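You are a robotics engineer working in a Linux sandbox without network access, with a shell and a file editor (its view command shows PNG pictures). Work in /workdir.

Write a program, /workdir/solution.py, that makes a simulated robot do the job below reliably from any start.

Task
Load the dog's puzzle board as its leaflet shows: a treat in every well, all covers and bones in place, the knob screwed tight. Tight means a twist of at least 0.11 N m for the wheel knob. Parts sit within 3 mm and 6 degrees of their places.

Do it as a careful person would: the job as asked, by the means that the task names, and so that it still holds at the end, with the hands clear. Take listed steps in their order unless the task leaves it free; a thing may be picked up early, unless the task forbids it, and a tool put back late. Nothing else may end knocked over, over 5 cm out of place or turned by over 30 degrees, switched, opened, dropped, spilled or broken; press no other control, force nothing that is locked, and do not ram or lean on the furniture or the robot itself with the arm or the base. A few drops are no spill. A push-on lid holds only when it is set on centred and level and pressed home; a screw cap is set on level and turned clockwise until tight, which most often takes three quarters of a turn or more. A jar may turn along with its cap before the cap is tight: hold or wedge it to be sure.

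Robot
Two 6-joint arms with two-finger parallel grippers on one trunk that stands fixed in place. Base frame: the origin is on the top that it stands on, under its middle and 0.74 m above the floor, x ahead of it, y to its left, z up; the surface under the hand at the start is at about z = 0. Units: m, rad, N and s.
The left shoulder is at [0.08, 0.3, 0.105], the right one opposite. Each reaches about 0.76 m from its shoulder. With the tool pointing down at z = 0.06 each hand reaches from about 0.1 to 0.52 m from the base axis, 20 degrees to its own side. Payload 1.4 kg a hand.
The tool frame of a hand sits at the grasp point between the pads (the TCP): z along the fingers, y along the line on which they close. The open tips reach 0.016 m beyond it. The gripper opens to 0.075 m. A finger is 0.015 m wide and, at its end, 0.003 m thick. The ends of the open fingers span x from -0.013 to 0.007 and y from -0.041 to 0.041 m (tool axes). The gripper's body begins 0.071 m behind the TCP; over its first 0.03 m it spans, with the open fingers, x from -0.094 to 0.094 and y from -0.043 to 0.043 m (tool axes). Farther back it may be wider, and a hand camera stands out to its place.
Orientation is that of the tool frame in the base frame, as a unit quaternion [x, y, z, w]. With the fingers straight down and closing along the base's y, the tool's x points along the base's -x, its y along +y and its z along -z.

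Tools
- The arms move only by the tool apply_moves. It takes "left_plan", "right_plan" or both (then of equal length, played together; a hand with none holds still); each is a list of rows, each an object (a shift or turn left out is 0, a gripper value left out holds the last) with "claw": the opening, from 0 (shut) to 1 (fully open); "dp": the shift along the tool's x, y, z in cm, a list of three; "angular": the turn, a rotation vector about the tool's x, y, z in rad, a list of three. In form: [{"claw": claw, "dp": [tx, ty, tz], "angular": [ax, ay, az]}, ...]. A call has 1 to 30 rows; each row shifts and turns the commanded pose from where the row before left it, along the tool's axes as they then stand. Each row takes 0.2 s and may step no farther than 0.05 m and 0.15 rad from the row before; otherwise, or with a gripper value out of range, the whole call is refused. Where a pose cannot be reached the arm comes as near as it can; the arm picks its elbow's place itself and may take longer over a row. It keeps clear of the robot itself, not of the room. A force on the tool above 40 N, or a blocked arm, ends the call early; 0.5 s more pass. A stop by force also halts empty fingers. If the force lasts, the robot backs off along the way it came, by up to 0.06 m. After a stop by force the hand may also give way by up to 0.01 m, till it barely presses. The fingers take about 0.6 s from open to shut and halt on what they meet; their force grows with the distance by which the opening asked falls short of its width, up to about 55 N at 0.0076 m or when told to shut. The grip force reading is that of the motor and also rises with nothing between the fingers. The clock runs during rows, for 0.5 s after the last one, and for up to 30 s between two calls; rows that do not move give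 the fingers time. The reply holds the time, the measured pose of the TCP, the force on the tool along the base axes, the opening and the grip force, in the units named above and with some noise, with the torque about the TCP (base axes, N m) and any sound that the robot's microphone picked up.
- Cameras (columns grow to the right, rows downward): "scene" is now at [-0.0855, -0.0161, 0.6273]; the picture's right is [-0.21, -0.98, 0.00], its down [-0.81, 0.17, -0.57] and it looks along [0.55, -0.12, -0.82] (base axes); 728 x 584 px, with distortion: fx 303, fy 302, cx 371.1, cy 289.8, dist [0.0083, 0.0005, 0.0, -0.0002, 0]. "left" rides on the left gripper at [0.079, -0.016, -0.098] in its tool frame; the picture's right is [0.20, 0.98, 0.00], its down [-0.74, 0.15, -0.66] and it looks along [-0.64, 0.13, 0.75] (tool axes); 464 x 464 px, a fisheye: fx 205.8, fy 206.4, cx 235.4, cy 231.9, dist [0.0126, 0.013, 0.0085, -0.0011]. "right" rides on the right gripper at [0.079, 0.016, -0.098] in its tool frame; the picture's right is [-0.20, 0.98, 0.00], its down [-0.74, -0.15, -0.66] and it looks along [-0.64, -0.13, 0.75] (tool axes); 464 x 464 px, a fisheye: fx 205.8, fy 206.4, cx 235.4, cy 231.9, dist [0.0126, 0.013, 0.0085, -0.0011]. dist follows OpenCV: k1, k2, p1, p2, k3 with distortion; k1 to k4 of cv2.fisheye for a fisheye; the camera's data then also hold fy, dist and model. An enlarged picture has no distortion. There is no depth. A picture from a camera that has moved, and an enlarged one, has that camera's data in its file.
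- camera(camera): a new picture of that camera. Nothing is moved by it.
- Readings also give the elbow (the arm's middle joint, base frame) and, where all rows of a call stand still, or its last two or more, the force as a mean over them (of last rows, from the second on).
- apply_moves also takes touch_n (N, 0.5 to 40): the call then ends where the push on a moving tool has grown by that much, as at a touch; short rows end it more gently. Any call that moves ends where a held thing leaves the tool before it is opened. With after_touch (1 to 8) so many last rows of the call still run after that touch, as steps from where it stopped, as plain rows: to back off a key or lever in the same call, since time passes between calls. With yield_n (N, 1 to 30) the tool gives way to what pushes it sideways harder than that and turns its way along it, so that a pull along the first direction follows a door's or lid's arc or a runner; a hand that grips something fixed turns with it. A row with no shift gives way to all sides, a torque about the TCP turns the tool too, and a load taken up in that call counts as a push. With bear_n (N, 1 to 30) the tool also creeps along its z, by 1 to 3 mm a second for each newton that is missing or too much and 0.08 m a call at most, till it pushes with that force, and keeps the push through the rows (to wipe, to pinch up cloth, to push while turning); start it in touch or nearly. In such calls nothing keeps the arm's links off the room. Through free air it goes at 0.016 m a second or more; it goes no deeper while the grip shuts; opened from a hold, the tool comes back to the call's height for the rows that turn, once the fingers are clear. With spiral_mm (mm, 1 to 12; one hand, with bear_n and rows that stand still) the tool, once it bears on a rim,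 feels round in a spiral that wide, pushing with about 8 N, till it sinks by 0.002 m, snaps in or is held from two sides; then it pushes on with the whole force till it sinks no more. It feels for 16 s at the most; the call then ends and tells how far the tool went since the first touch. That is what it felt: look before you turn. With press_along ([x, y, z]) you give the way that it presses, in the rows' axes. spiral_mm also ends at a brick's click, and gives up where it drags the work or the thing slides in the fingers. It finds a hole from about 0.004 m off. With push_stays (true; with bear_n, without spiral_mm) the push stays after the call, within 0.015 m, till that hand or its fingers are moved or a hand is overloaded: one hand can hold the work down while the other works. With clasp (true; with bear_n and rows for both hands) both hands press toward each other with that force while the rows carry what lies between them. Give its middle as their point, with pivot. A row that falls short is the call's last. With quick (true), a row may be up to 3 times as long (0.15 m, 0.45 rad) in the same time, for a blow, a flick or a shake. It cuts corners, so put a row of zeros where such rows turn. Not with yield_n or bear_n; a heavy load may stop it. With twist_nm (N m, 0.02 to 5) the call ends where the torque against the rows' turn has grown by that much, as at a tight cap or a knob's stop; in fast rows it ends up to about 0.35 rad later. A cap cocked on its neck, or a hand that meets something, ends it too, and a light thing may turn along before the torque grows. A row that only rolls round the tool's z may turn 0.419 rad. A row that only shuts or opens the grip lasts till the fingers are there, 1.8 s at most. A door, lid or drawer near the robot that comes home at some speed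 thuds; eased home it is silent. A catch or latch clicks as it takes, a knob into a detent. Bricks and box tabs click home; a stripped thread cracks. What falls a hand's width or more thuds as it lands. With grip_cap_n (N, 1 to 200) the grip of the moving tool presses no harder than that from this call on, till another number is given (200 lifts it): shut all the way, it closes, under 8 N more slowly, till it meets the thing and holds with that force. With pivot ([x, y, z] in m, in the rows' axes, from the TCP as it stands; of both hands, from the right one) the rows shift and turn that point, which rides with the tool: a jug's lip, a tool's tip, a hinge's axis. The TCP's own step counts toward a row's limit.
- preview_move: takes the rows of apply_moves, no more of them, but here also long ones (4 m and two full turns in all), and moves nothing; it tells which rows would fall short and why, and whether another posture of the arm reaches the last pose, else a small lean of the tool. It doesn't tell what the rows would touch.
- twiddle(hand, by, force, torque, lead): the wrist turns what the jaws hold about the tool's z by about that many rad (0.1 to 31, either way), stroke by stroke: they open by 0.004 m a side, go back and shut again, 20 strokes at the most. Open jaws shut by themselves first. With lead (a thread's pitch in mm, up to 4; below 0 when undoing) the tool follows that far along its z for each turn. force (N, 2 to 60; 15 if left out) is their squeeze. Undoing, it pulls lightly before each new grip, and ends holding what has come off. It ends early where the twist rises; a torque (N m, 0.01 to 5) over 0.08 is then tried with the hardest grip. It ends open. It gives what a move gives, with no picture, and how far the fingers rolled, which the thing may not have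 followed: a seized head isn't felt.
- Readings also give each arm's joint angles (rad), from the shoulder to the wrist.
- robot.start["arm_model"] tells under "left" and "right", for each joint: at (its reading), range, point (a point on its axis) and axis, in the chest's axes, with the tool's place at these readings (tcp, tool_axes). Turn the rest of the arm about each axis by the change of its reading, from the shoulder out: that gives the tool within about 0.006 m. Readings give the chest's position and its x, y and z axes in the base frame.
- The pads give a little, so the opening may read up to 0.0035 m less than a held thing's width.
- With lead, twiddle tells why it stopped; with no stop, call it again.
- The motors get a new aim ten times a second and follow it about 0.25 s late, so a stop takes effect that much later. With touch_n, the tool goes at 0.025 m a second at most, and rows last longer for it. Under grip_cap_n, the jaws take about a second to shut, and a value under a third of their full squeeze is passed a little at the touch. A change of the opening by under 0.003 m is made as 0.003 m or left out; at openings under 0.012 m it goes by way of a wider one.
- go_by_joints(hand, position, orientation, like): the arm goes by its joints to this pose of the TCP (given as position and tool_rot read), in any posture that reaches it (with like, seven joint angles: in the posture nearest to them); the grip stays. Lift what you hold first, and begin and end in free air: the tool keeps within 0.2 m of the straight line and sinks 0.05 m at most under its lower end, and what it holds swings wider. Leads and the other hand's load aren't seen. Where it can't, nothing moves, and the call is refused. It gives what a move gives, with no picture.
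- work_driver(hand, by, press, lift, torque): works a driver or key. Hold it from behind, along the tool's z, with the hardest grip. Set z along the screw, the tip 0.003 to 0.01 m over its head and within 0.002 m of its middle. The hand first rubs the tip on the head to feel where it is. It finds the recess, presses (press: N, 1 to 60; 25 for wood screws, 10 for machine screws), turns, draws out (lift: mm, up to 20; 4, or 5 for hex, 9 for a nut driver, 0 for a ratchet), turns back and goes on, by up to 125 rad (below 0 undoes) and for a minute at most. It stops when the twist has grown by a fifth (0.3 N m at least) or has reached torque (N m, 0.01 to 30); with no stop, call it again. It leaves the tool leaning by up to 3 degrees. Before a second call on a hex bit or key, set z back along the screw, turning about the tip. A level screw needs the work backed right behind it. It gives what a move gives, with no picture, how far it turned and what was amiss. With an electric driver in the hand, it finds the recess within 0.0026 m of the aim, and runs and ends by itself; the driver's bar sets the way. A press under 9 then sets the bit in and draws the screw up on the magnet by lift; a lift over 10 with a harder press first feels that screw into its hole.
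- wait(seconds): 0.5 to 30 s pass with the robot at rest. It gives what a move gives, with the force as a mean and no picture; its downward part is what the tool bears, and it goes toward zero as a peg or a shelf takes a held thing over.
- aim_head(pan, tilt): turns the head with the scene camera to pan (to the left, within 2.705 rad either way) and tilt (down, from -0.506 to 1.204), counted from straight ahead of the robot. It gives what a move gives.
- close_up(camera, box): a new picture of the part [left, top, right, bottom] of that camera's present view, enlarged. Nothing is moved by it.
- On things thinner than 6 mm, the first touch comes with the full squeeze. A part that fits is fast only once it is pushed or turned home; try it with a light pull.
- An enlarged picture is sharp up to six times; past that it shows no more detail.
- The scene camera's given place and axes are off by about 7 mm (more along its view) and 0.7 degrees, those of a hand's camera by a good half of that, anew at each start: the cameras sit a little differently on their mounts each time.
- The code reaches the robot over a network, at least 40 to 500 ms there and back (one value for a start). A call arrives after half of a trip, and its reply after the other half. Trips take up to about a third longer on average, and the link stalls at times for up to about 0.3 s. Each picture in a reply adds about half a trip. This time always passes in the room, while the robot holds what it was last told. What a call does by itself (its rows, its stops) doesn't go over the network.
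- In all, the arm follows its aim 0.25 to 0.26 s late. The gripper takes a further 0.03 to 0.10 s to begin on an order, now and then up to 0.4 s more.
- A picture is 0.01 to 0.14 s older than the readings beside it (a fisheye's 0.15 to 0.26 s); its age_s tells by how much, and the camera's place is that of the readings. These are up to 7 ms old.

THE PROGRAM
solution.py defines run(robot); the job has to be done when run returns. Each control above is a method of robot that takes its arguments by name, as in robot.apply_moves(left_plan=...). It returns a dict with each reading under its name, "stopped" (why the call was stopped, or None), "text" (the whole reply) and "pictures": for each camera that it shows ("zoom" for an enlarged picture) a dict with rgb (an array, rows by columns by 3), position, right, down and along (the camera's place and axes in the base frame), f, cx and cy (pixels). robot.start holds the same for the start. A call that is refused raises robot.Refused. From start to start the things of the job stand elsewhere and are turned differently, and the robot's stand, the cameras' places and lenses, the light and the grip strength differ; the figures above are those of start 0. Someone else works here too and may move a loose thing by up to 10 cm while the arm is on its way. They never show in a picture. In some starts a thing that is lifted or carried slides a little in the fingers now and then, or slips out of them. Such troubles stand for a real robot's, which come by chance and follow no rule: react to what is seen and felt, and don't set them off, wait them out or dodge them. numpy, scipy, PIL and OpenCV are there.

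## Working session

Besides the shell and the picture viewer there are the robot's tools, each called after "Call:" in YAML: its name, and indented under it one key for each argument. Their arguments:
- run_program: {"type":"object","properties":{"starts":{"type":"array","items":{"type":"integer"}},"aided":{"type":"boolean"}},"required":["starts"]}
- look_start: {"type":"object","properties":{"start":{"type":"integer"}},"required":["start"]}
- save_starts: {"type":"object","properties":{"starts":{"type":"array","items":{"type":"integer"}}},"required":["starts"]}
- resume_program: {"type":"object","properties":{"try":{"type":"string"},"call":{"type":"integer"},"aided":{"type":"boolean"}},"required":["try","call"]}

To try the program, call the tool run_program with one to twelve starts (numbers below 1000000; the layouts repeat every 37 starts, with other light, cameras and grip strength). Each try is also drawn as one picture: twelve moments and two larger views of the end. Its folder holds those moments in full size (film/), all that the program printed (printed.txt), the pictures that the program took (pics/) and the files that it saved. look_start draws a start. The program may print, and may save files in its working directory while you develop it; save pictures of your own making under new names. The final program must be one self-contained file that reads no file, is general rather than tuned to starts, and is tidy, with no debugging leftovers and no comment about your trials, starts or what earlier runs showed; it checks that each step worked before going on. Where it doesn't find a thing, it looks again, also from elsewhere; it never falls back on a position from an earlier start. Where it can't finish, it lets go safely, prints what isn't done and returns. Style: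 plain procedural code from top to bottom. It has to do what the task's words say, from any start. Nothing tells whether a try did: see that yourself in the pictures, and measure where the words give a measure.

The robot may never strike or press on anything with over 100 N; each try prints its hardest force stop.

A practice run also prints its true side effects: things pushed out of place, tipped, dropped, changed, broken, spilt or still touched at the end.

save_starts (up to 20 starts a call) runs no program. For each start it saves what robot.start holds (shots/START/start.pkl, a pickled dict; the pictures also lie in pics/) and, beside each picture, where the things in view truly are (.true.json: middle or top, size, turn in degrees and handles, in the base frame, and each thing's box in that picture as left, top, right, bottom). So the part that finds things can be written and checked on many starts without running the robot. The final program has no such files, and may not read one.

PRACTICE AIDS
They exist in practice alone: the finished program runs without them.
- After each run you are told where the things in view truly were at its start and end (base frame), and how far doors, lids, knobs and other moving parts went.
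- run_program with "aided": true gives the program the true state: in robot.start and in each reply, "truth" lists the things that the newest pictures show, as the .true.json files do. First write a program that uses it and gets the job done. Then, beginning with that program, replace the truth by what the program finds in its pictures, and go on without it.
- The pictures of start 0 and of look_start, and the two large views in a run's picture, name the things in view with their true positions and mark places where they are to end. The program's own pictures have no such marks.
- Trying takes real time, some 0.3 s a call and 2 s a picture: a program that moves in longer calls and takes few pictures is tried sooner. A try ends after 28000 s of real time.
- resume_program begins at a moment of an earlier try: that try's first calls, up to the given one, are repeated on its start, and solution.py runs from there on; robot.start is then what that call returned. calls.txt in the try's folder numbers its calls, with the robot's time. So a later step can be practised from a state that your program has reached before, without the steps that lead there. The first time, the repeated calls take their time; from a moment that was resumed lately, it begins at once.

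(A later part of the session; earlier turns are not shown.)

```bash
cd /workdir && cat src/c_motion.py
```

```text
# ---------------------------------------------------------------- what is in the way

def finger(side, opening):
    """Points on a finger in the tool's frame."""
    return np.array([(x, side * (opening / MM / 2 + y), z) for z, x_from, x_to, thick in FINGER
                     for x in np.linspace(x_from, x_to, 4) for y in (0, thick)]) * MM


def hand_points(hand, opening):
    """Points on the hand in the tool's frame, and the extra room that each has to stand for."""
    fingers = np.vstack([finger(side, opening) for side in (-1, 1)])
    body = np.vstack([box(np.linspace(-94, 10, 6), np.linspace(-43, 43, 5), [-71]), box([-94], (-43, 43), [-105]),
                      box((40, 62, 79, 95), np.array([-17, 0, 17]) - 16 * SIDE[hand], (-76, -115)),
                      box((-84, -4), (-40, 40), (-166, -240))]) * MM
    return np.vstack([fingers, body]), np.r_[np.zeros(len(fingers)), np.full(len(body), 12 * MM)]


def envelope(kind, T, margin):
    """Points round a part at the pose T."""
    shape = PARTS[kind]
    return apply(T, np.vstack([ring(shape['radius'] + margin, z, count=12) for z in (0, shape['height'])]))


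def ground(S, xy, margin=0.0):
    """The height of table, tray and board at places in the base frame."""
    height = np.maximum(BOARD_TOP + relief(local(S['board'], xy), margin), 0)
    beyond = (abs(local(S['tray'], xy)) - TRAY_HALF).max(-1) - margin
    return np.maximum(height, np.where(beyond > 0, 0, np.where(beyond > -12 * MM - 2 * margin, TRAY_RIM, TRAY_FLOOR)))


def skyline(S, xy, margin, skip=None):
    """The height of all known things but the part skip, each taken as wider by margin."""
    height = ground(S, xy, margin)
    for part in S['parts']:
        if part is not skip:
            shape = PARTS[part['kind']]
            T = part['pose']
            off = distance(xy, T[:2, 3]) - margin
            steps = [(shape['radius'], shape['height'])]
            if part['kind'] in ('wheel', 'slider'):
                steps = [(shape['radius'], 9 * MM), (shape['width'] / 2, shape['height'])]
            for radius, top in steps:
                height = np.where(off < radius, np.maximum(height, T[2, 3] + top), height)
    return height


def intrusion(S, hand, points):
    """For each set of points, how deep it reaches over other people's things or into the robot's own room."""
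    xy, z = points[..., :2], points[..., 2]
    cells = (xy - [MAP_X[0], MAP_Y[0]]) / MAP_CELL
    strange = sample(S['clutter'], cells[..., ::-1]) + 15 * MM
    other = FOOT['left' if hand == 'right' else 'right']
    parked = 0.075 - np.hypot(np.maximum(xy[..., 0] - np.where(z > 0.3, 0.28, other[0]), 0), xy[..., 1] - other[1])
    own = 0.065 - distance(xy, FOOT[hand])
    mast = 0.05 - np.hypot(xy[..., 0] - 0.01 + 0.2 * z, xy[..., 1])
    return np.maximum(np.max([strange, 3 * parked, 3 * own, 3 * mast], 0).max(-1), 0)


def wall_gap(S, hand, q, points):
    """For each posture, with its points on the hand, how far hand and elbow stay from the table's two ends."""
    elbow = 0.02 + 0.264 * np.sin(q[:, 1]) - 0.06 * np.maximum(np.cos(q[:, 1] + q[:, 2]), 0) - 0.045
    corners = FOOT[hand][1] + (elbow * np.sin(q[:, 0]))[:, None] + np.cos(q[:, :1]) * [-0.045, 0.045]
    y = np.hstack([corners, points[..., 1]])
    return np.minimum(y - S['walls'][0], S['walls'][1] - y).min(1)


def body_gap(hand, q):
    """For each set of joint readings, how far the hand stays from the mast and from each arm's foot and upper arm."""
    upper, fore, wrist = (Rotation.from_euler('ZY', np.c_[q[:, 0], pitch]) for pitch in np.cumsum(q[:, 1:4], 1).T)
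    outward = np.c_[np.cos(q[:, 0]), np.sin(q[:, 0]), np.zeros(len(q))]
    shoulder = FOOT[hand] + 0.02 * outward
    elbow = shoulder + upper.apply([0, 0, 0.264])
    centre = elbow + fore.apply([-0.06, 0, 0.245]) + wrist.apply([0, 0, 0.074])
    axes = (wrist * Rotation.from_euler('XZ', q[:, 4:])).as_matrix()
    balls = centre[:, None] + (HAND_BALLS[:, :3] * MM + WRIST_TO_TCP) @ np.swapaxes(axes, 1, 2)
    other = FOOT[hand] * [1, -1, 1]
    rods = [(np.array([0.035, 0, 0]), np.array([-0.175, 0, 0.5]), 0.022),
            (FOOT[hand] - [0.032, 0, 0.105], FOOT[hand] - [0, 0, 0.038] - 0.068 * outward, 0.107), (shoulder, elbow, 0.036),
            (other - [0.032, 0, 0.105], other - [0.068, 0, 0.038], 0.107), (other + [0.02, 0, 0], other + [-0.13, 0, 0.22], 0.036)]
    gaps = []
    for a, b, radius in rods:
        toward, along = balls - a[..., None, :], (b - a)[..., None, :]
        share = np.clip((toward * along).sum(-1) / (along * along).sum(-1), 0, 1)
        gaps.append(np.linalg.norm(toward - share[..., None] * along, axis=-1) - radius - HAND_BALLS[:, 3] * MM)
    return np.min(gaps, (0, 2))


def strain(S, hand, tools, opening, rise, skip=None, caution=1.0):
    """How awkward each of many tool poses is, with a lift by rise; inf where it can't be had.

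    Poses like those at which the hand has failed before count as more awkward."""
    offsets = S['errors'][hand][:6]
    q = backward(hand, tools)
    room = np.minimum(joint_room(q - offsets), joint_room(backward(hand, raised(tools, rise)) - offsets))
    able = room > 0.06 * caution
    cost = np.where(able, 8 * np.maximum(0.2 - room, 0), np.inf)
    if able.any():
        points, extra = hand_points(hand, opening)
        points = spread_out(tools[able], points)
        for margin, price in ((1.5 * MM * caution, 5), (4 * MM, 0.7), (9 * MM, 0.5)):
            gap = (points[..., 2] - skyline(S, points[..., :2], margin + extra, skip) - extra / 2).min(1)
            cost[able] += price * np.clip((2 * MM - gap) / (2 * MM), 0, 1 if price < 1 else 5)
            if price > 1 and caution == 1:
                cost[able] += np.where(gap < 0.5 * MM, np.inf, 0)
        depth = intrusion(S, hand, points)
        gap = wall_gap(S, hand, q[able], points)
        cost[able] += np.where((depth > 0.06) | (gap < 8 * MM * caution), np.inf, depth / (6 * MM) + 3 * ramp(gap, 0.03, 0))
        cost[able] += 16 * ramp(body_gap(hand, q[able] - offsets), 22 * MM, -18 * MM) ** 2
    for T in S['shunned'][hand]:
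        unlike = np.sum((tools - T)[:, :3] ** 2 * [8, 8, 8, 1600], (1, 2))
        cost += 5 * np.exp(-unlike)
    return cost


# ---------------------------------------------------------------- moving an arm

def order(S, control, **arguments):
    """Gives the robot an order and keeps its readings. Tells whether it ran to its end."""
    S['now'] = getattr(S['robot'], control)(**arguments)
    if S['now']['stopped']: log('   STOPPED', control, S['now']['time_s'], S['now']['stopped'])  #DBG
    if 'sound' in S['now']['text'] or 'heard' in S['now']['text']: log('   TEXT', [l for l in S['now']['text'].split('\n') if 'sound' in l or 'heard' in l])  #DBG
    S['calls'] = S.get('calls', 0) + 1  #DBG
    w = [(t['yaw'], t['centre']) for t in S['now'].get('truth', []) if t['name'] == 'puzzle wheel']  #DBG
    if w and w[0][1][2] > 0.04 and w[0][1][2] < 0.046 and S['tight'] and w != S.get('w'): log('   WHEEL', S['now']['time_s'], S['calls'] + S['pics'], w); S['w'] = w  #DBG
    return not S['now']['stopped']


def reading(S, hand):
    return pose(Rotation.from_quat(S['now'][hand + '_tool_rot']).as_matrix(), S['now'][hand + '_position'])


def joints_now(S, hand):
    return backward(hand, reading(S, hand))


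def tool_now(S, hand):
    return true_tool(hand, S['errors'][hand], joints_now(S, hand))


def jaws(S, hand, opening, force=200):
    """Opens or shuts the fingers and gives the width at which they stand."""
    rows = [{'claw': float(np.clip(opening / FULL_OPENING, 0, 1))}, {'dp': [0, 0, 0]}]
    order(S, 'apply_moves', grip_cap_n=force, **{hand + '_plan': rows})
    return S['now'][hand + '_grip_width']


def follow(S, hand, path, opening=None, aim=None, **options):
    """Takes the arm through a list of joint readings, a row for each, and lets it come to rest.

    aim is the posture that the arm was last told to take, if something has kept it from there."""
    poses = [reading(S, hand) if aim is None else forward(hand, aim)] + [forward(hand, q) for q in path]
    rows = []
    for before, after in zip(poses, poses[1:]):
        step = untwist(inv(before) @ after)
        pieces = int(max(np.linalg.norm(step[:3]) / 0.048, np.linalg.norm(step[3:]) / 0.145)) + 1
        for k in range(pieces):
            turned = twist(step * k / pieces)[:3, :3]
            rows.append({'dp': (100 * step[:3] @ turned / pieces).tolist(), 'angular': (step[3:] / pieces).tolist()})
    rows += [{'dp': [0, 0, 0]}, {'dp': [0, 0, 0]}]
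    if opening is not None:
        rows[0]['claw'] = float(min(opening / FULL_OPENING, 1))
    return all(order(S, 'apply_moves', **{hand + '_plan': rows[k:k + 30]}, **options) for k in range(0, len(rows), 30))


def lines(S, hand, corners, pace):
    """Joint readings, pace apart, that take the tool in straight lines through a list of poses."""
    path = []
    for start, end in zip([tool_now(S, hand)] + corners, corners):
        step = untwist(inv(start) @ end)
        count = int(max(np.linalg.norm(step[:3]) / pace, np.linalg.norm(step[3:]) / 0.1)) + 1
        path += [joints_for(S, hand, start @ twist(step * (k + 1) / count)) for k in range(count)]
    return list(np.clip(path, JOINT_LOW, JOINT_HIGH))


def straight(S, hand, T, pace=10 * MM, **options):
    return follow(S, hand, lines(S, hand, [T], pace), **options)


def press(S, hand, corners, pace=2.5 * MM):
    """Aims the tool at poses that it may be kept from, then eases off where it has got to."""
    path = lines(S, hand, corners, pace)
    if follow(S, hand, path):
        log('      pressed', (tool_now(S, hand)[:3, 3] - corners[-1][:3, 3]) / MM, S['now'][hand + '_contact_force'])  #DBG
        follow(S, hand, [joints_now(S, hand)], aim=path[-1])


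def settle(S, hand, T, within=0.7 * MM, tries=4):
    """Moves the tool to the pose T and takes out what the joints' friction leaves. Tells whether the way was free."""
    lead = np.zeros(3)
    for _ in range(tries):
        if not straight(S, hand, T):
            return False
        now = tool_now(S, hand)
        log('      settle', (now[:3, 3] - T[:3, 3]) / MM, untwist(inv(T) @ now)[3:] / DEG)  #DBG
        if apart(now, T) < within and abs(now[2, 3] - T[2, 3]) < max(within, 1 * MM):
            break
        lead += T[:3, 3] - now[:3, 3]
        if np.linalg.norm(lead) > 11 * MM:
            log('   BLOCKED', lead / MM, S['now'][hand + '_contact_force'], body_gap(hand, joints_now(S, hand)[None]) / MM)  #DBG
            S['shunned'][hand].append(T)
            follow(S, hand, [joints_now(S, hand)], aim=joints_for(S, hand, shift(*lead) @ now))
            return False
    return True


def through(hand, corners):
    """Joint readings, a row apart, that lead gently from each of a list of postures to the next."""
    path = []
    for a, b in zip(corners, corners[1:]):
        poses = [forward(hand, q) for q in np.linspace(a, b, 5)]
        steps = np.array([untwist(inv(A) @ B) for A, B in zip(poses, poses[1:])])
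        count = int(5 * max(np.linalg.norm(steps[:, :3], axis=1).max() / 0.045,
                            np.linalg.norm(steps[:, 3:], axis=1).max() / 0.14)) + 1
        t = np.arange(1, count + 1) / count
        path += [a + (b - a) * share for share in t - 0.04 * np.sin(2 * np.pi * t)]
    return path


def above(S, hand, T, height):
    """The joint readings that put the tool that high over the pose T, leaning outward where they must."""
    T = raised(T, height)
    outward = np.arctan2(*(T[1::-1, 3] - FOOT[hand][1::-1]))
    postures = []
    for lean in np.arange(0, 40, 3) * DEG:
        R = rz(outward) @ ry(-lean) @ rz(-outward) @ T[:3, :3]
        postures.append(joints_for(S, hand, pose(R, T[:3, 3])))
        if joint_room(postures[-1]) > 0.03:
            break
    return np.clip(max(postures, key=joint_room), JOINT_LOW + 0.02, JOINT_HIGH - 0.02)


def lifted(S, hand, q, height):
    """The posture q with the tool brought up to at least that height."""
    T = true_tool(hand, S['errors'][hand], q)
    return q if T[2, 3] >= height else above(S, hand, T, height - T[2, 3])


def travel(S, hand, goal, opening=None):
    """Takes the arm to the joint readings goal, as low as is safe for the hand and what it holds."""
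    if S['out'] not in (None, hand):
        park(S, S['out'])
    S['out'] = hand
    part = S['held']
    points, extra = hand_points(hand, opening or S['now'][hand + '_grip_width'])
    if part:
        rim = envelope(part['kind'], inv(part['grip']), 0)
        points, extra = np.vstack([points, rim]), np.r_[extra, np.full(len(rim), 10 * MM)]
    start = joints_now(S, hand)
    best = (np.inf, None)
    for drawn_in in (0.0, 0.5, 1.0):
        for height in np.arange(0.06, 0.2, 0.015):
            a, b = lifted(S, hand, start, height), lifted(S, hand, goal, height)
            inner = [np.r_[q[0], q[1:4] + drawn_in * (DRAWN_IN - q[1:4]), q[4:]] for q in (a, b)]
            corners = [start]
            for q in (a, *inner, b, goal):
                if abs(q - corners[-1]).max() > 1e-6:
                    corners.append(q)
            postures = np.vstack([np.linspace(p, q, int(abs(q - p).max() / 0.08) + 2)
                                  for p, q in zip(corners, corners[1:] or corners)])
            swept = spread_out(np.array([true_tool(hand, S['errors'][hand], q, np.full(4, 1.0)) for q in postures]), points)
            gap = swept[..., 2] - np.maximum(skyline(S, swept[..., :2], 12 * MM + extra, part), PARTS['cup']['height'])
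            shortfall = np.maximum(18 * MM - gap.min(1), 0) + intrusion(S, hand, swept)
            shortfall += 3 * np.maximum(20 * MM - wall_gap(S, hand, postures, swept), 0)
            shortfall += np.maximum(5 * MM - body_gap(hand, postures), 0)
            unavoidable = np.maximum(shortfall[0] - 5 * MM * np.arange(len(postures)),
                                     shortfall[-1] - 5 * MM * np.arange(len(postures))[::-1])
            risk = np.maximum(shortfall - np.maximum(unavoidable, 0), 0).max()
            cost = risk + 0.02 * height + 0.004 * drawn_in
            if cost < best[0]:
                best = (cost, corners, risk, height, drawn_in)
            if risk == 0:
                break
        if best[2] == 0:
            break
    log('    travel', hand, 'risk', best[2] / MM, 'height', best[3], 'in', best[4])  #DBG
    done = follow(S, hand, through(hand, best[1]), opening)
    log('      miss', (reading(S, hand)[:3, 3] - forward(hand, goal)[:3, 3]) / MM, (joints_now(S, hand) - goal) / DEG)  #DBG
    return done


def park(S, hand):
    """Draws the arm up, out of the other arm's way and out of the head camera's view."""
    for inward in np.array([70, 35, 0]) * DEG:
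        if abs(joints_now(S, hand) - PARKED).max() < 0.08:
            break
        if -SIDE[hand] * joints_now(S, hand)[0] > inward + 5 * DEG:
            travel(S, hand, np.r_[-SIDE[hand] * inward, DRAWN_IN, 0, 0])
        start = joints_now(S, hand)
        follow(S, hand, through(hand, [start, lifted(S, hand, start, 0.14), np.r_[start[0], RAISED[1:]], RAISED, PARKED]))
    S['out'] = None
```

```bash
cd /workdir && cat src/d_look.py
```

```text
# ---------------------------------------------------------------- looking

def photograph(S, camera, points=None):
    """A camera's picture or, with points, an enlarged one that just holds them."""
    robot = S['robot']
    eye, fingers = S.get('head'), []
    if camera in HANDS:
        tool = tool_now(S, camera)
        eye = tool @ mount(camera, S['errors'][camera])
        leeway = box((-3, 3), (-3, 3), (-3, 3))[:, None] * MM
        fingers = [apply(tool, (finger(side, S['now'][camera + '_grip_width']) + leeway).reshape(-1, 3)) for side in (-1, 1)]
    if points is None:
        raw = robot.camera(camera=camera)['pictures'][camera]
    else:
        lens = S['lenses'][camera]
        size = np.array(lens['rgb'].shape[1::-1])
        uv = project(lens, apply(inv(eye), points))
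        half = np.clip((np.ptp(uv, axis=0) / size).max(), 0.14, 0.7) * size / 2
        middle = np.clip((uv.max(0) + uv.min(0)) / 2, half, size - half)
        raw = robot.close_up(camera=camera, box=[int(v) for v in (*(middle - half), *(middle + half))])['pictures']['zoom']
    pic = develop(raw, S['gains'][camera], eye, fingers)
    if fingers: pic.update(hand=camera, opening=S['now'][camera + '_grip_width'], tool=tool)  #DBG
    S['pics'] = S.get('pics', 0) + 1; pic['n'] = S['pics']  #DBG
    if S['board'] is not None:
        pic['board_pose'] = S['board']
        pic['uncovered'] = 1 - shadow(pic, fingers + [apply(part['pose'], solid) for part in S['parts']
                                                      for solid in SOLIDS[part['kind']]])
    return pic


def slab(T, half, low, high):
    return apply(T, box((-half[0], half[0]), (-half[1], half[1]), (low, high)))


def move_board(S, T):
    """Notes where the board now lies, and with it all that is in place on it."""
    S['board'] = upright(T[:2, 3], BOARD_TOP, yaw_of(T))
    for part in S['parts']:
        if part['place']:
            part['pose'] = S['board'] @ part['place']['rest']


def best_alignment(pic, guesses, spread, reaches):
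    """Of some guesses at the board's pose in the camera, the one that fits best once refined, and how well."""
    best = (None, 0.0)
    for guess in guesses:
        T, fitting, wanted = align([pic], board_edges, guess, guess, spread, np.eye(4), reaches)
        if fitting / max(wanted, 150) > best[1]:
            best = (T, fitting / max(wanted, 150))
    return best


def board_from_head(S):
    """The board's pose in the head camera's frame, or None."""
    pic = photograph(S, 'scene')
    spots = [spot_slab(pic, 2 * colour(pic, 'board') - colour(pic, 'wood'), BOARD_HALF, BOARD_TOP)]
    for spot in spots + ([S['board']] if S['board'] is not None else []):
        zoom = photograph(S, 'scene', slab(spot, BOARD_HALF + 0.025, -BOARD_TOP, POST_TOP))
        zoom.pop('uncovered', None)
        guesses = [guess for turn in (0, np.pi) for askew in (-3 * DEG, 0, 3 * DEG) for guess in
                   board_guesses(zoom, inv(zoom['pose']) @ spot @ upright((0, 0), 0, turn + askew), 1.5 * DEG, 0.25 * DEG)[:1]]
        T, fit = best_alignment(zoom, guesses, np.array([0.02, 0.02, 0.015, DEG, DEG, 5 * DEG]), (10, 6, 4, 3, 2, 2))
        log('  board from head', fit); keep(S, 'headboard', zoom, board=T)  #DBG
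        if fit > 0.5:
            return T
    return None


def board_from_hand(S, pics, near):
    """The board's pose as a hand's pictures show it, truest at the pose near in its frame; or None."""
    eye = pics[0]['pose']
    prior = inv(eye) @ S['board']
    spread = np.array([0.01, 0.01, 1.5 * MM, 0.3 * DEG, 0.3 * DEG, 3 * DEG])
    T, fitting, wanted = align(pics[:1], board_edges, prior, prior, spread, near, (7, 4, 2.5, 2))
    if fitting < max(0.55 * wanted, 40):
        log('      board search', fitting, wanted)  #DBG
        T, _ = best_alignment(pics[0], board_guesses(pics[0], prior, 7 * DEG, DEG), 2 * spread, (10, 6, 4, 2.5))
        if T is None:
            return None
    T, fitting, wanted = align(pics, board_edges, T, prior, spread, near, (3, 2, 2))
    log('      board', fitting, wanted, untwist(inv(prior @ near) @ T @ near) / np.repeat([MM, DEG], 3))  #DBG
    keep(S, 'handboard', pics[0], board=T)  #DBG
    if fitting < max(0.55 * wanted, 40):
        return None
    move_board(S, eye @ T)
    return eye @ T


def new_part(kind, T):
    return dict(kind=kind, pose=T, place=None, grip=None)


def identify(S, camera, sort, xy, z):
    """The part of a sort that a camera sees near xy at height z, upright, fallen over or askew; or None.

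    To count as fallen it has to fit clearly better, unless it is known to lie so."""
    known = [part['kind'] for part in loose_ones(S, sort) if distance(xy, part['pose'][:2, 3]) < 2 * PARTS[sort]['radius']]
    zoom = photograph(S, camera, np.vstack([envelope(kind, upright(xy, z), 12 * MM) for kind in [sort] + known]))
    poses, fits = {}, {}

    def merit(kind):
        return fits[kind] - 0.12 * (kind in FALLS and kind not in known)

    for kind in PARTS:
        if sort_of(kind) == sort and (sort == 'knob' or all(merit(other) < 0.85 for other in fits)):
            T, fit = fit_standing(zoom, kind, xy, z)
            poses[kind], fits[kind] = upright(T[:2, 3], T[2, 3], yaw_of(T)), fit
            log('    spot', kind, camera, xy / MM, z / MM, 'fit', fit, versus(S, kind, T)); keep(S, 'spot', zoom, kind=kind, T=T, fit=fit, xy=xy, z=z) if kind == sort or fit > 0.45 else None  #DBG
    if sort == 'knob':
        del fits['knob' if hollow(zoom, poses['knob on its head']) else 'knob on its head']
    best = max(fits, key=merit)
    if z > TRAY_FLOOR or sort != 'treat' and ground(S, xy[None], PARTS[sort]['radius'])[0] > 0:
        for kind in [best] if fits[best] > CLOSE_FIT else [kind for kind in fits if kind == sort or fits[kind] > 0.3]:
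            T = poses[kind]
            guesses = [upright(at, z, yaw_of(T) + turn) for at in (xy, T[:2, 3]) for turn in np.array([0, 20, -20]) * DEG]
            poses[kind], fits[kind] = fit_askew(zoom, kind, guesses, T, fits[kind])
            if poses[kind] is not T: log('    askew', kind, camera, fits[kind], lean_of(poses[kind]) / DEG, versus(S, kind, poses[kind])); keep(S, 'spot', zoom, kind=kind, T=poses[kind], fit=fits[kind], xy=xy, z=z)  #DBG
        best = max(fits, key=merit)
    return new_part(best, poses[best]) if merit(best) > GOOD_FIT else None


def loose_parts(S, camera, pic, sort, near, count, reach=None):
    """Up to count loose parts of a sort that a picture shows, within reach of the place near."""
    radius = PARTS[sort]['radius']
    xs, ys = (MAP_X, MAP_Y) if reach is None else [(at - reach - radius, at + reach + radius) for at in near]
    spots = []
    for level in (0.0, BOARD_TOP):
        for score, xy in spot_parts(pic, sort, level, xs, ys):
            on_board = (abs(local(S['board'], xy)) < BOARD_HALF).all()
            z = ground(S, xy[None], 0.5 * radius)[0]
            z = z if on_board or z <= TRAY_RIM else 0.0
            taken = any(part['place'] and part['kind'] == sort and distance(xy, part['pose'][:2, 3]) < 1.3 * radius
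                        for part in S['parts'])
            if on_board == (level > 0) and not taken:
                on_tray = sort == 'treat' and (z > 0 or on_board)
                spots.append((score + 0.5 * on_tray - distance(xy, near) * (0.4 if reach is None else 6), xy, z))
    found = []
    for _, xy, z in sorted(spots, key=lambda spot: -spot[0])[:count + 4]:
        if len(found) < count and all(distance(xy, other['pose'][:2, 3]) > radius for other in found):
            part = identify(S, camera, sort, xy, z)
            if part and not any(is_same(part, other) for other in found):
                found.append(part)
    return found


def is_same(part, other):
    """Whether two sightings are of one and the same part."""
    sort = sort_of(part['kind'])
    return sort_of(other['kind']) == sort and apart(part['pose'], other['pose']) < 1.4 * PARTS[sort]['radius']


def forget(S, part):
    """Strikes a part that isn't where it was from the list."""
    S['parts'] = [other for other in S['parts'] if other is not part]


def loose_ones(S, sort):
    return [part for part in S['parts'] if sort_of(part['kind']) == sort and not part['place']]


def missing(S, sort):
    """How many parts of a sort are not accounted for."""
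    return max(PARTS[sort]['count'] - sum(sort_of(part['kind']) == sort for part in S['parts']), 0)


def map_clutter(S, pic):
    """Maps how deep each spot of the table lies inside anything that is no thing of the job."""
    known = [slab(S['board'], BOARD_HALF + 5 * MM, -BOARD_TOP, 0), slab(S['tray'], TRAY_HALF + 10 * MM, 0, TRAY_RIM)]
    known += [envelope(part['kind'], part['pose'], 5 * MM) for part in S['parts']]
    bare, places = from_above(pic, np.maximum(colour(pic, 'table'), shadow(pic, known)), 0.0, MAP_CELL)
    strange = cv2.morphologyEx(np.uint8(bare < 0.5), cv2.MORPH_CLOSE, np.ones((3, 3)))
    strange = cv2.morphologyEx(strange, cv2.MORPH_OPEN, np.ones((3, 3))) > 0
    sideways = places[0, :, 1]
    open_top = sideways[(~strange)[(places[:, 0, 0] > 0.2) & (places[:, 0, 0] < 0.55)].mean(0) > 0.25]
    S['walls'] = (min(open_top.min(), -0.385), max(open_top.max(), 0.385))
    regions = ndimage.label(~strange)[0]
    strange |= np.bincount(regions.ravel())[regions] * MAP_CELL ** 2 < 0.03
    strange &= (places[..., 0] > 0.17) | (abs(places[..., 1]) > 0.38)
    S['clutter'] = (ndimage.distance_transform_edt(strange) - ndimage.distance_transform_edt(~strange)) * MAP_CELL
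    log('  walls', S['walls']); keep(S, 'map', pic, clutter=S['clutter'], known=known)  #DBG


def survey(S, trusted=None):
    """Looks over the table with the head camera; the part trusted has just been seen from nearer."""
    if S['out']:
        park(S, S['out'])
    T = board_from_head(S)
    if T is None and S['board'] is None:
        raise Unfinished('the board was not found')
    if T is not None:
        move_board(S, S['head'] @ T)
    pic = photograph(S, 'scene')
    S['tray'] = raised(spot_slab(pic, colour(pic, 'bone'), TRAY_HALF, TRAY_RIM), -TRAY_RIM)
    log('  survey board', versus(S, 'board', S['board']), 'tray', S['tray'][:2, 3] / MM, yaw_of(S['tray']) / DEG)  #DBG
    S['parts'] = [part for part in S['parts'] if part['place'] or part is S['held'] or part is trusted]
    for sort in SORTS:
        count = missing(S, sort)
        again = [part for part in loose_ones(S, sort) if part is trusted]
        if count:
            found = loose_parts(S, 'scene', pic, sort, S['board'][:2, 3], count + len(again))
            S['parts'] += [part for part in found if not any(is_same(part, other) for other in again)][:count]
    map_clutter(S, pic)
    log('  survey found', {kind: sum(p['kind'] == kind for p in S['parts']) for kind in PARTS if kind in SORTS or any(p['kind'] == kind for p in S['parts'])})  #DBG


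def search(S, sort):
    """Looks for the missing parts of a sort with each hand, all over its reach."""
    for hand in HANDS:
        for swing in np.array([0, -35, -70, 35, 70]) * DEG * SIDE[hand]:
            for radius in (0.22, 0.42):
                T = pose(rz(swing) @ ry(np.pi - 10 * DEG), FOOT[hand] + rz(swing) @ [radius, 0, 0.09])
                if missing(S, sort) and strain(S, hand, T[None], FULL_OPENING, 0)[0] < 3:
                    travel(S, hand, joints_for(S, hand, T), FULL_OPENING)
                    known = loose_ones(S, sort)
                    found = loose_parts(S, hand, photograph(S, hand), sort, T[:2, 3], len(known) + 1, 0.2)
                    S['parts'] += [part for part in found if not any(is_same(part, other) for other in known)]


# ---------------------------------------------------------------- looking at a place

def same_way(kind, T, like):
    """The pose T of a part, turned by whole periods so as to lie nearest to the pose like."""
    return turned(T, wrap(yaw_of(T) - yaw_of(like), PARTS[kind]['period']) + yaw_of(like) - yaw_of(T))


def near(S, part, place):
    """Whether a part lies on a place of its kind, or on the way into it."""
    return (part['kind'] == place['kind'] and part['pose'][2, 3] > TRAY_RIM
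            and min(apart(part['pose'], S['board'] @ T) for T in place['way']) < PARTS[part['kind']]['radius'])


def filled(S, place):
    return any(part['place'] is place for part in S['parts'])


def sits(kind, T, rest):
    """Whether a part at the pose T lies as it does at the pose rest."""
    off = untwist(inv(rest) @ same_way(kind, T, rest))
    if kind == 'treat':
        return np.hypot(*off[:2]) < WELL_RADIUS - PARTS[kind]['radius'] + 1.5 * MM and off[2] < 4 * MM
    return np.hypot(*off[:2]) < 2.2 * MM and abs(off[2]) < 2.2 * MM and np.linalg.norm(off[3:]) < 4 * DEG


def lying(S, camera, place):
    """The pose, in the board's frame, of the part that a camera sees on a place or on the way into it; or None."""
    kind, rest = place['kind'], place['rest']
    zoom = photograph(S, camera, np.vstack([envelope(kind, S['board'] @ T, 10 * MM) for T in place['way']]))
    board = S['board'] if camera == 'scene' else board_from_hand(S, [photograph(S, camera), zoom], rest)
    if board is None:
        return None
    zoom['board_pose'] = board
    spread = np.array([5 * MM, 5 * MM, 0.3 * MM, 0.3 * DEG, 0.3 * DEG, 10 * DEG if PARTS[kind]['period'] else 0.01 * DEG])
    T, fit = fit_part(zoom, kind, [board @ rest], spread, slack=4 * MM)
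    neighbours = [apply(board @ part['place']['rest'], solid) for part in S['parts'] for solid in SOLIDS[part['kind']]
                  if part['place'] and part['place'] is not place and part['kind'] != 'treat']
    if kind in ('cup', 'slider') and covers(zoom, kind, board @ rest, neighbours):
        along = (inv(board @ rest) @ T)[1, 3] if kind == 'slider' and fit > CLOSE_FIT else 0.0
        log('     covers', fit, untwist(inv(board @ rest) @ T) / np.repeat([MM, DEG], 3))  #DBG
        T, fit = board @ rest @ shift(0, min(along, 0.0), 0), 1.0
    short_of = place['way'][::4] + [raised(place['release'], h) for h in np.linspace(0, place['lift'], 4)]
    T, fit = fit_askew(zoom, kind, [board @ guess for guess in short_of], T, fit)
    log('     check', camera, place['name'], fit, untwist(inv(board @ rest) @ T) / np.repeat([MM, DEG], 3), versus(S, kind, T)); keep(S, 'check', zoom, kind=kind, T=T, fit=fit, prior=board @ rest)  #DBG
    return inv(board) @ T if fit > GOOD_FIT else None


def inspect(S, camera, place):
    """Looks at a place and lists the part that lies there, as in place if it sits right. Gives that part, or None."""
    kind = place['kind']
    T = lying(S, camera, place)
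    S['parts'] = [part for part in S['parts'] if not near(S, part, place)]
    if T is None:
        return None
    part = new_part(kind, S['board'] @ T)
    S['parts'].append(part)
    if sits(kind, T, place['rest']) and (kind != 'knob' or S['tight']):
        part['place'] = place
    if not part['place']: log('   NOT SEATED', place['name'])  #DBG
    return part


def look_at(S, place):
    """Takes either hand over a place, turned a new way each time, and inspects it from there."""
    tools = (S['board'] @ raised(place['rest'], LOOK + RECESS) @ GRIPS[place['kind']]).reshape(-1, 4, 4)
    costs = np.array([strain(S, hand, tools, FULL_OPENING, 0) for hand in HANDS])
    costs += np.pi - np.arccos(tools[:, 2, 2]) + S['dice'].uniform(0, 0.5, costs.shape)
    side, k = np.unravel_index(costs.argmin(), costs.shape)
    if np.isfinite(costs[side, k]) and travel(S, HANDS[side], above(S, HANDS[side], tools[k], 0), FULL_OPENING):
        inspect(S, HANDS[side], place)


# ---------------------------------------------------------------- learning the arms' errors

def viewpoints(S, hand, count):
    """Safe and widely different postures in which the hand's camera has a good view of the board."""
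    dice = S['dice']
    tools = np.array([pose(rz(yaw) @ ry(np.pi - 25 * DEG * tilt) @ rx(15 * DEG * side),
                           [*(S['board'][:2, 3] + 0.3 * np.array([x, y])), 0.145 + 0.02 * z])
                      for yaw, (x, y, z, tilt, side) in zip(dice.uniform(-np.pi, np.pi, 4000), dice.uniform(-1, 1, (4000, 5)))])
    tools = tools[joint_room(backward(hand, tools)) > 0.12]
    tools = tools[strain(S, hand, raised(tools, -0.04), FULL_OPENING, 0.04) < 1.2]
    seen = spread_out(np.linalg.inv(tools @ mount(hand, ERRORS_MEAN)), apply(S['board'], BOARD_POINTS[::5]))
    away = np.linalg.norm(seen, axis=2)
    clear = (seen[..., 2] > 0.6 * away) & (seen[..., 1] < 0.1 * away)
    view = (clear * ramp(away, 0.45, 0.25)).mean(1)
    postures = backward(hand, tools[np.argsort(-view)[:max(len(view) // 3, count)]])
    chosen = list(postures[:1])
    while 0 < len(chosen) < min(count, len(postures)):
        gaps = np.linalg.norm((postures[:, None] - np.array(chosen)) * [1.5, 1, 1, 1.5, 3, 0.7], axis=2).min(1)
        chosen.append(postures[gaps.argmax()])
    log('  viewpoints', hand, len(view), np.sort(view)[[-1, -max(len(view) // 3, 1)]])  #DBG
    return chosen


def fit_errors(S, hands, views):
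    """Finds the errors of these arms, and the board's place, that best explain the views."""
    board = S['board']
    size = len(ERRORS_MEAN)

    def unpack(x):
        errors = {hand: ERRORS_MEAN + ERRORS_SPREAD * x[3 + k * size:3 + (k + 1) * size] for k, hand in enumerate(hands)}
        return errors, board @ upright(0.01 * x[:2], 0, DEG * x[2])

    def misfits(x):
        errors, placed = unpack(x)
        gaps = np.array([untwist(inv(placed @ eye) @ true_tool(hand, errors[hand], q, load) @ mount(hand, errors[hand]))
                         for hand, q, load, eye in views]) / np.repeat([0.5 * MM, 0.12 * DEG], 3)
        return gaps / (1 + (gaps ** 2).mean(1, keepdims=True) / 9) ** 0.25

    start = np.concatenate([np.zeros(3)] + [(S['errors'][hand] - ERRORS_MEAN) / ERRORS_SPREAD for hand in hands])
    x = least_squares(lambda x: np.r_[x, misfits(x).ravel()], start, method='lm', ftol=1e-3).x
    errors, placed = unpack(x)
    S['errors'].update(errors)
    move_board(S, placed)
    return np.sqrt((misfits(x) ** 2).mean(1))


def board_views(S, hand):
    """Looks at the board from many postures, learning on the way. Stops early if it is missed twice running."""
    views, missed = [], 0
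    for posture in viewpoints(S, hand, 14):
        travel(S, hand, np.clip(posture - S['errors'][hand][:6], JOINT_LOW, JOINT_HIGH), FULL_OPENING)
        pic = photograph(S, hand)
        guesses = board_guesses(pic, inv(pic['pose']) @ S['board'], (10 if len(views) < 3 else 5) * DEG, DEG)
        T, fit = best_alignment(pic, guesses, np.repeat([0.03, 5 * DEG], 3), (14, 10, 7, 5, 3, 2, 2))
        log('   view', hand, posture, 'fit', fit, T is not None and untwist(inv(S['board'] @ inv(T)) @ pic['pose']) / np.repeat([MM, DEG], 3)); keep(S, 'calib', pic, board=T)  #DBG
        missed = 0 if fit > 0.6 else missed + 1
        if not missed:
            q = joints_now(S, hand)
            views.append((hand, q, loads(hand, q), inv(T)))
            fit_errors(S, [hand], views)
        if len(views) == 10 or missed == 2:
            break
    park(S, hand)
    return views


def calibrate(S):
    """Learns each arm's errors from views of the board, and the head camera's from the board's place."""
    views = {}
    seen = board_from_head(S)
    for _ in range(7):
        hand = next(hand for hand in HANDS if hand not in views)
        S['errors'][hand] = ERRORS_MEAN.copy()
        views[hand] = board_views(S, hand)
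        before, seen = seen, board_from_head(S)
        corners = [slab(T, BOARD_HALF, 0, 0)[:, :2] for T in (before, seen) if T is not None]
        if len(corners) < 2 or abs(corners[0] - corners[1]).max() > 3 * MM:
            views = {}
            survey(S)
        elif len(views[hand]) < 6:
            del views[hand]
            move_board(S, S['head'] @ seen)
        elif len(views) == len(HANDS):
            misfit = fit_errors(S, HANDS, views['left'] + views['right'])
            log('  calibrated', misfit, versus(S, 'board', S['board'])); [log('   ', h, S['errors'][h][:6] / DEG, S['errors'][h][17:20] / MM) for h in HANDS]  #DBG
            S['head'] = S['board'] @ inv(seen)
            return
    raise Unfinished('the hand cameras could not measure the board')
```

```bash
cd /workdir && sed -n 1,340p src/e_task.py
```

```text
# ---------------------------------------------------------------- planning

TILTS = np.array([0, 8, -8, 16, -16, 23, -23, 29, -29, 35, -35]) * DEG
STEEP_TILTS = np.array([25, -25, 33, -33, 40, -40, 46, -46]) * DEG
TURN_STEP = 10 * DEG
TURNS = np.arange(36) * TURN_STEP
LOOK = 45 * MM
FINGER_GAP = 7 * MM
PAD = np.array([-1 * MM, 0, FINGER_END - 4 * MM])


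def places():
    """Where the parts go, in the leaflet's order and the board's frame.

    A part is lined up to within play at lift over release, lowered to release, and takes its way to rest."""
    def place(kind, name, xy, z, play, hover=3 * MM, rest=None):
        release = upright(xy, z)
        rest = release if rest is None else rest
        way = list(np.linspace(release, rest, int(np.linalg.norm(rest - release) / (2 * MM)) + 1))
        return dict(kind=kind, name=name, release=release, way=way, rest=rest, lift=hover - z, play=play)

    found = [place('treat', f'treat {k + 1}', well, (0 if k < 3 else -RECESS) - 1 * MM, 1.2 * MM,
                   rest=upright(well, -depth)) for k, (well, depth) in enumerate(WELLS)]
    found.append(place('wheel', 'wheel', POST, 0.0, 0.35 * MM, POST_TOP + 2.5 * MM))
    found.append(place('knob', 'knob', POST, KNOB_ON, 0.4 * MM, POST_TOP + 2.5 * MM, upright(POST, KNOB_HOME)))
    found += [place('cup', f'cup {k + 1}', seat, -RECESS, 0.35 * MM) for k, seat in enumerate(SEATS)]
    found += [place('slider', f'slider {k + 1}', (x, TRACK_MOUTH), -RECESS, 0.45 * MM, rest=upright((x, TRACK_END), -RECESS))
              for k, x in enumerate(TRACKS)]
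    found += [place('bone', f'bone {k + 1}', (x, TRACK_MOUTH), -RECESS, 0.6 * MM) for k, x in enumerate(TRACKS)]
    return found


def grips(kind):
    """The tool's poses in a part's frame with which it may be gripped, by tilt and by turn."""
    table = np.zeros((len(TILTS), len(TURNS), 4, 4))
    for i, tilt in enumerate(TILTS):
        height = PARTS[kind]['tip'] + 4 * MM * np.cos(tilt) + 7 * MM * abs(np.sin(tilt))
        for k, turn in enumerate(TURNS):
            R = rz(turn) @ ry(np.pi - tilt)
            pad = [0, -15 * MM * np.sin(turn) if kind == 'bone' else 0, height]
            table[i, k] = pose(R, pad - R @ PAD)
    return table


GRIPS = {kind: grips(kind) for kind in PARTS}


def grip_width(kind, grip):
    """What the fingers hold; a bone is taken end to end or across the two lobes at one end."""
    return 39 * MM if kind == 'bone' and abs(grip[0, 1]) > 0.7 else PARTS[kind]['width']


def like_turns(kind):
    """The turns, in steps, that leave a part the same."""
    return np.arange(0, len(TURNS), max(round(PARTS[kind]['period'] / TURN_STEP), 1))


def clearing(kind):
    """How far the fingers rise from their grip on a part until they are clear of it."""
    return PARTS[kind]['height'] - PARTS[kind]['tip'] + 4 * MM


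def grip_strain(S, hand, part, T, gap=FINGER_GAP, rise=0.0):
    """The strain of each grip on a part at the pose T, by tilt and by turn."""
    kind = part['kind']
    cost = strain(S, hand, (T @ GRIPS[kind]).reshape(-1, 4, 4), PARTS[kind]['width'] + 2 * gap,
                  max(rise, clearing(kind)), part)
    cost = cost.reshape(len(TILTS), len(TURNS))
    if kind == 'bone':
        cost += np.where(abs(np.sin(2 * TURNS)) > 0.01, np.inf, 1.5 * abs(np.sin(TURNS)))
    if kind in FALLS and PARTS[kind]['period']:
        cost += np.where(abs(np.sin(TURNS)) > 0.01, np.inf, 0)
    return cost


def place_strain(S, hand, part, place):
    """The strain of each grip at a place, with all that has to be done there.

    A slider is best held across its track, where it has little play: that way it can't swing in the fingers."""
    cost = grip_strain(S, hand, part, S['board'] @ place['release'], 3 * MM, place['lift'])
    if part['kind'] == 'slider':
        cost = np.maximum(cost, grip_strain(S, hand, part, S['board'] @ place['rest'], 3 * MM)) + 2 * np.cos(TURNS) ** 2
    if part['kind'] == 'knob':
        cost = np.max([np.roll(cost, k, 1) for k in range(7)], 0)
    return cost


def best_grip(kind, taking, giving):
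    """The least strain of a carry between two poses with these strains, and the grip that has it."""
    total = taking + np.min([np.roll(giving, -k, 1) for k in like_turns(kind)], 0) + (TILTS[:, None] / (14 * DEG)) ** 2
    i, k = np.unravel_index(total.argmin(), total.shape)
    return total[i, k], GRIPS[kind][i, k]


def free_spots(S, part):
    """Level, empty places where a part can be set down for a while, those amid the arms first."""
    shape = PARTS[part['kind']]
    if sort_of(part['kind']) == 'treat':
        xy = apply(S['board'], box(np.arange(-145, 150, 10), np.arange(-65, 66, 13), [0]) * MM)[:, :2]
        z, room = BOARD_TOP, shape['radius'] + 3 * MM
    else:
        xy = box(np.arange(0.15, 0.5, 0.02), np.arange(-0.44, 0.45, 0.02), [0])[:, :2]
        z, room = 0.0, shape['radius'] + (35 * MM if part['kind'] in FALLS else 20 * MM)
    around = xy[:, None] + np.vstack([ring(r, count=16) for r in np.linspace(0, room, 4)])[:, :2]
    free = (abs(skyline(S, around, 0.0, part) - z) < 0.5 * MM).all(1)
    free &= sample(S['clutter'], ((around - [MAP_X[0], MAP_Y[0]]) / MAP_CELL)[..., ::-1]).max(1) < 0
    xy = xy[free]
    spots = []
    for k in np.argsort(distance(xy, (0.2, 0.0))):
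        if len(spots) < 12 and all(distance(xy[k], T[:2, 3]) > (0.03 if z else 0.07) for T in spots):
            spots.append(upright(xy[k], z))
    return spots


def tippings(hand, kind, grip):
    """For each steep tilt, the tool's pose over a spot when a fallen part in this grip is let go, and its price.

    The part should then be near its next stance and fall little. One that is on its head goes onto its side first."""
    held = inv(grip)
    points, extra = hand_points(hand, PARTS[kind]['width'])
    tools, prices = [], []
    for tilt in STEEP_TILTS:
        R = ry(np.pi - tilt)
        touching = -((apply(held, np.vstack(SOLIDS[kind])) - PAD) @ R[2]).min()
        height = max(touching, (extra - (points - PAD) @ R[2]).max())
        lean = lean_of(R @ (held @ PARTS[kind]['lie'])[:3, :3]) - (0 if PARTS[kind]['period'] else np.pi / 2)
        tools.append(pose(R, [0, 0, height + 2.5 * MM] - R @ PAD))
        prices.append((lean / (12 * DEG)) ** 2 + ((height - touching) / (8 * MM)) ** 2)
    return np.array(tools), np.array(prices)


def plan(S, part, place):
    """The strain, hand and grip of the best way to a place, and the spot of a stop on the way if it needs one.

    For a fallen part it is the best way to right it."""
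    kind = part['kind']
    taking = {hand: grip_strain(S, hand, part, part['pose']) for hand in HANDS}
    if kind in FALLS:
        giving = np.array([[tippings(HANDS[0], kind, grip)[1].min() for grip in row] for row in GRIPS[kind]])
        costs = np.array([taking[hand] + giving + (TILTS[:, None] / (30 * DEG)) ** 2 for hand in HANDS])
        side, i, k = np.unravel_index(costs.argmin(), costs.shape)
        return costs[side, i, k], GRIPS[kind][i, k], HANDS[side], None
    giving = {hand: place_strain(S, hand, part, place) for hand in HANDS}
    best = min(((*best_grip(kind, taking[hand], giving[hand]), hand, None) for hand in HANDS), key=lambda way: way[0])
    stop_price = 3.0 + 3.0 * part.get('stops', 0)
    for spot in free_spots(S, part) if best[0] > stop_price else []:
        tables = None
        for k in range(0, round(PARTS[kind]['period'] / TURN_STEP) or 1, 3):
            if tables is None or kind == 'bone':
                there = {hand: grip_strain(S, hand, part, turned(spot, TURNS[k])) for hand in HANDS}
                tables = there
            else:
                there = {hand: np.roll(tables[hand], -k, 1) for hand in HANDS}
            onward = min(best_grip(kind, there[hand], giving[hand])[0] for hand in HANDS)
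            for hand in HANDS:
                cost, grip = best_grip(kind, taking[hand], there[hand])
                if cost + onward + stop_price < best[0]:
                    best = (cost + onward + stop_price, grip, hand, turned(spot, TURNS[k]))
    return best


def choose(S, place):
    """The loose part to take next, with its plan: one that lies on the place first, then one that has strayed."""
    loose = loose_ones(S, place['kind'])
    if not loose:
        raise Unfinished(f'no loose {place["kind"]} was found')
    strayed = [part for part in loose if part['pose'][2, 3] > TRAY_RIM or part['kind'] in FALLS]
    there = [part for part in loose if near(S, part, place)]
    for group in [there] if there else [strayed, loose[:3], loose]:
        ways = [(*plan(S, part, place), part) for part in group]
        cost, grip, hand, spot, part = min(ways, key=lambda way: way[0], default=[np.inf] * 5)
        if np.isfinite(cost):
            log('  plan', part['kind'], hand, cost, 'tilt', (np.pi - lean_of(grip)) / DEG, 'turn', np.arctan2(-grip[0, 1], grip[1, 1]) / DEG, 'from', part['pose'][:3, 3] / MM, 'via', spot is not None and spot[:3, 3] / MM)  #DBG
            return part, hand, grip, spot
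    raise Unfinished(f'the {place["kind"]} is out of reach')


def best_turn(S, hand, part, poses):
    """Of the turns that leave the held part the same, the one that suits the hand best at these poses; or None."""
    turns = TURNS[like_turns(part['kind'])]
    opening = part['width'] + 6 * MM
    cost = np.max([strain(S, hand, np.array([turned(T, turn) @ part['grip'] for turn in turns]), opening,
                          clearing(part['kind']), part, 0.4)
                   for T in poses], 0)
    cost = cost + 0.02 * np.array([abs(wrap(yaw_of(poses[0]) + turn - yaw_of(part['pose']))) for turn in turns])
    return turns[cost.argmin()] if np.isfinite(cost.min()) else None


# ---------------------------------------------------------------- picking up and setting down

def withdraw(S, hand, rise):
    """Lifts the tool straight up by rise, and on to the height from which it looks."""
    tool = tool_now(S, hand)
    path = [joints_for(S, hand, raised(tool, share * rise)) for share in (0.15, 0.4, 0.7, 1.0)]
    path = list(np.clip(path, JOINT_LOW, JOINT_HIGH))
    follow(S, hand, path + list(np.linspace(path[-1], above(S, hand, tool, LOOK), 3)[1:]))


def find_again(S, hand, part):
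    """Measures a loose part from above. Tells whether it still lies about where it was last seen."""
    kind, expected = part['kind'], part['pose']
    found = identify(S, hand, sort_of(kind), expected[:2, 3], max(expected[2, 3], 0)) if kind in FALLS else None
    if found is None:
        found = next(iter(loose_parts(S, hand, photograph(S, hand), sort_of(kind), expected[:2, 3], 1, 0.13)), None)
    if found is None:
        forget(S, part)
        return False
    part['kind'] = found['kind']
    part['pose'] = same_way(part['kind'], found['pose'], expected)
    if (part['kind'] != kind or apart(part['pose'], expected) > 15 * MM
            or abs(wrap(yaw_of(part['pose']) - yaw_of(expected))) > 10 * DEG):
        log('   MOVED', kind, (part['pose'][:3, 3] - expected[:3, 3]) / MM)  #DBG
        survey(S, part)
        return False
    return True


def take_hold(S, hand, part, grip):
    """Measures a part from close by and grips it. Tells whether it is held; if not, the hand has drawn back."""
    kind, seen = part['kind'], part['pose']
    part['width'] = grip_width(kind, grip)
    straight(S, hand, raised(seen @ grip, clearing(kind)), opening=part['width'] + 2 * FINGER_GAP)
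    zoom = photograph(S, hand, envelope(kind, seen, 8 * MM))
    spread = np.array([0.01, 0.01, 1 * MM, 0.2 * DEG, 0.2 * DEG, 10 * DEG if PARTS[kind]['period'] else 1e-3])
    T, fit = fit_part(zoom, kind, [seen], spread, slack=5 * MM)
    log('    near look', fit, (T[:3, 3] - seen[:3, 3]) / MM, versus(S, kind, T)); keep(S, 'near', zoom, kind=kind, T=T, fit=fit)  #DBG
    if fit > GOOD_FIT:
        settle(S, hand, T @ grip, 1 * MM, 3)
        miss = untwist(inv(T @ grip) @ tool_now(S, hand))
        if np.hypot(*miss[:2]) < 3 * MM and abs(miss[2]) < 5 * MM:
            width = jaws(S, hand, 0, PARTS[kind]['force'])
            log('    gripped', width / MM, S['now'][hand + '_gripper_force'])  #DBG
            if abs(width - part['width'] + 1 * MM) < 4.5 * MM:
                centred = inv(tool_now(S, hand)) @ T
                centred[1, 3] = 0
                part['grip'] = inv(centred)
                S['held'] = part
                return holding(S, hand)
            jaws(S, hand, part['width'] + 2 * FINGER_GAP)
    log('   NO GRIP', kind)  #DBG
    S['shunned'][hand].append(seen @ grip)
    withdraw(S, hand, clearing(kind))
    return False


def holding(S, hand):
    """Whether the part is still in the fingers; one that has slipped out is no longer known."""
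    part = S['held']
    if part is None:
        return False
    part['pose'] = tool_now(S, hand) @ inv(part['grip'])
    if S['now'][hand + '_grip_width'] > 0.6 * part['width']:
        return True
    log('   LOST', part['kind'], S['now'][hand + '_grip_width'], part['pose'][:3, 3] / MM)  #DBG
    S['held'] = None
    forget(S, part)
    return False


def measure_held(S, hand, zoom, least=0.0):
    """Finds how the part sits in the fingers; a swing of less than least is put down to the picture."""
    part = S['held']
    kind, tool = part['kind'], tool_now(S, hand)
    prior = tool @ inv(part['grip'])
    pivot = part['grip'] @ shift(*PAD)
    spin = 3 * DEG if PARTS[kind]['period'] else 0.01 * DEG
    spread = np.array([1.5 * MM, 1.5 * MM, 0.5 * MM, 0.4 * DEG, 1 * DEG, spin])
    T, fit = fit_part(zoom, kind, [prior], spread, pivot, 3 * MM)
    if fit < CLOSE_FIT:
        for slid in np.array([0, 3, 6, -3]) * MM:
            for swung in np.array([0, 5, -5, 10, -10, 16, -16]) * DEG:
                guess = prior @ pivot @ twist([0, 0, slid, 0, swung, 0]) @ inv(pivot)
                other, other_fit = fit_part(zoom, kind, [guess], spread * [2, 1, 3, 1, 3, 1], pivot, 4 * MM)
                if other_fit > fit + 0.1:
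                    T, fit = other, other_fit
            if fit > CLOSE_FIT:
                break
        log('      held search')  #DBG
    log('      held', fit, untwist(inv(prior @ pivot) @ T @ pivot) / np.repeat([MM, DEG], 3)); keep(S, 'held', zoom, kind=kind, T=T, fit=fit, prior=prior)  #DBG
    part['pose'] = T if fit > GOOD_FIT and lean_of(inv(prior) @ T) >= least else prior
    part['grip'] = inv(part['pose']) @ tool


def let_go(S, hand, gap=3 * MM):
    """Opens the fingers a little and lifts them clear."""
    part = S['held']
    part['pose'] = tool_now(S, hand) @ inv(part['grip'])
    S['held'] = None
    jaws(S, hand, part['width'] + 2 * gap)
    withdraw(S, hand, clearing(part['kind']))


def lower_to(S, hand, tool):
    """Lowers the hand to a pose. Tells whether it got there with the part still in its fingers."""
    if holding(S, hand):
        settle(S, hand, tool, 2 * MM, 2)
    return holding(S, hand) and np.linalg.norm((tool_now(S, hand) - tool)[:3, 3]) < 8 * MM


def set_down(S, hand, spot):
    """Sets the held part down on a free spot. Tells whether the hand is then empty."""
    part = S['held']
    turn = best_turn(S, hand, part, [spot])
    if turn is not None:
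        spot = turned(spot, turn)
        travel(S, hand, above(S, hand, spot @ part['grip'], 25 * MM))
        if holding(S, hand):
            measure_held(S, hand, photograph(S, hand, envelope(part['kind'], part['pose'], 10 * MM)))
        if lower_to(S, hand, spot @ part['grip']):
            let_go(S, hand, 5 * MM)
            part['pose'] = upright(part['pose'][:2, 3], spot[2, 3], yaw_of(part['pose']))
            part['stops'] = part.get('stops', 0) + 1
    return S['held'] is None


def stand_up(S, hand):
    """Tips the fallen part in the fingers toward upright, low over a free spot, and lets it go there."""
    part = S['held']
    kind = part['kind']
    overs, prices = tippings(hand, kind, part['grip'])
    tools = np.reshape([turned(spot, yaw) @ overs for spot in free_spots(S, part) for yaw in TURNS[::3]], (-1, 4, 4))
    costs = np.resize(prices, len(tools)) + strain(S, hand, tools, part['width'] + 2 * FINGER_GAP, clearing(kind), part)
    if np.isfinite(costs).any():
        tool = tools[costs.argmin()]
        log('   stand up', kind, costs.min(), 'at', tool[:3, 3] / MM, 'lean', lean_of(tool @ inv(part['grip']) @ PARTS[kind]['lie']) / DEG, 'tilt', 180 - lean_of(tool) / DEG)  #DBG
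        travel(S, hand, above(S, hand, tool, 30 * MM))
        if lower_to(S, hand, tool):
            let_go(S, hand, FINGER_GAP)
            forget(S, part)


def put_aside(S, hand):
    """Frees the hand by setting what it holds on any free spot or, failing that, on what lies under it."""
    if holding(S, hand):
        part = S['held']
        if not any(set_down(S, hand, turned(spot, yaw)) for spot in free_spots(S, part) for yaw in TURNS[::9]):
            below = skyline(S, part['pose'][None, :2, 3], PARTS[part['kind']]['radius'], part)[0]
            straight(S, hand, raised(tool_now(S, hand), below - part['pose'][2, 3]))
            let_go(S, hand)
            forget(S, part)
```

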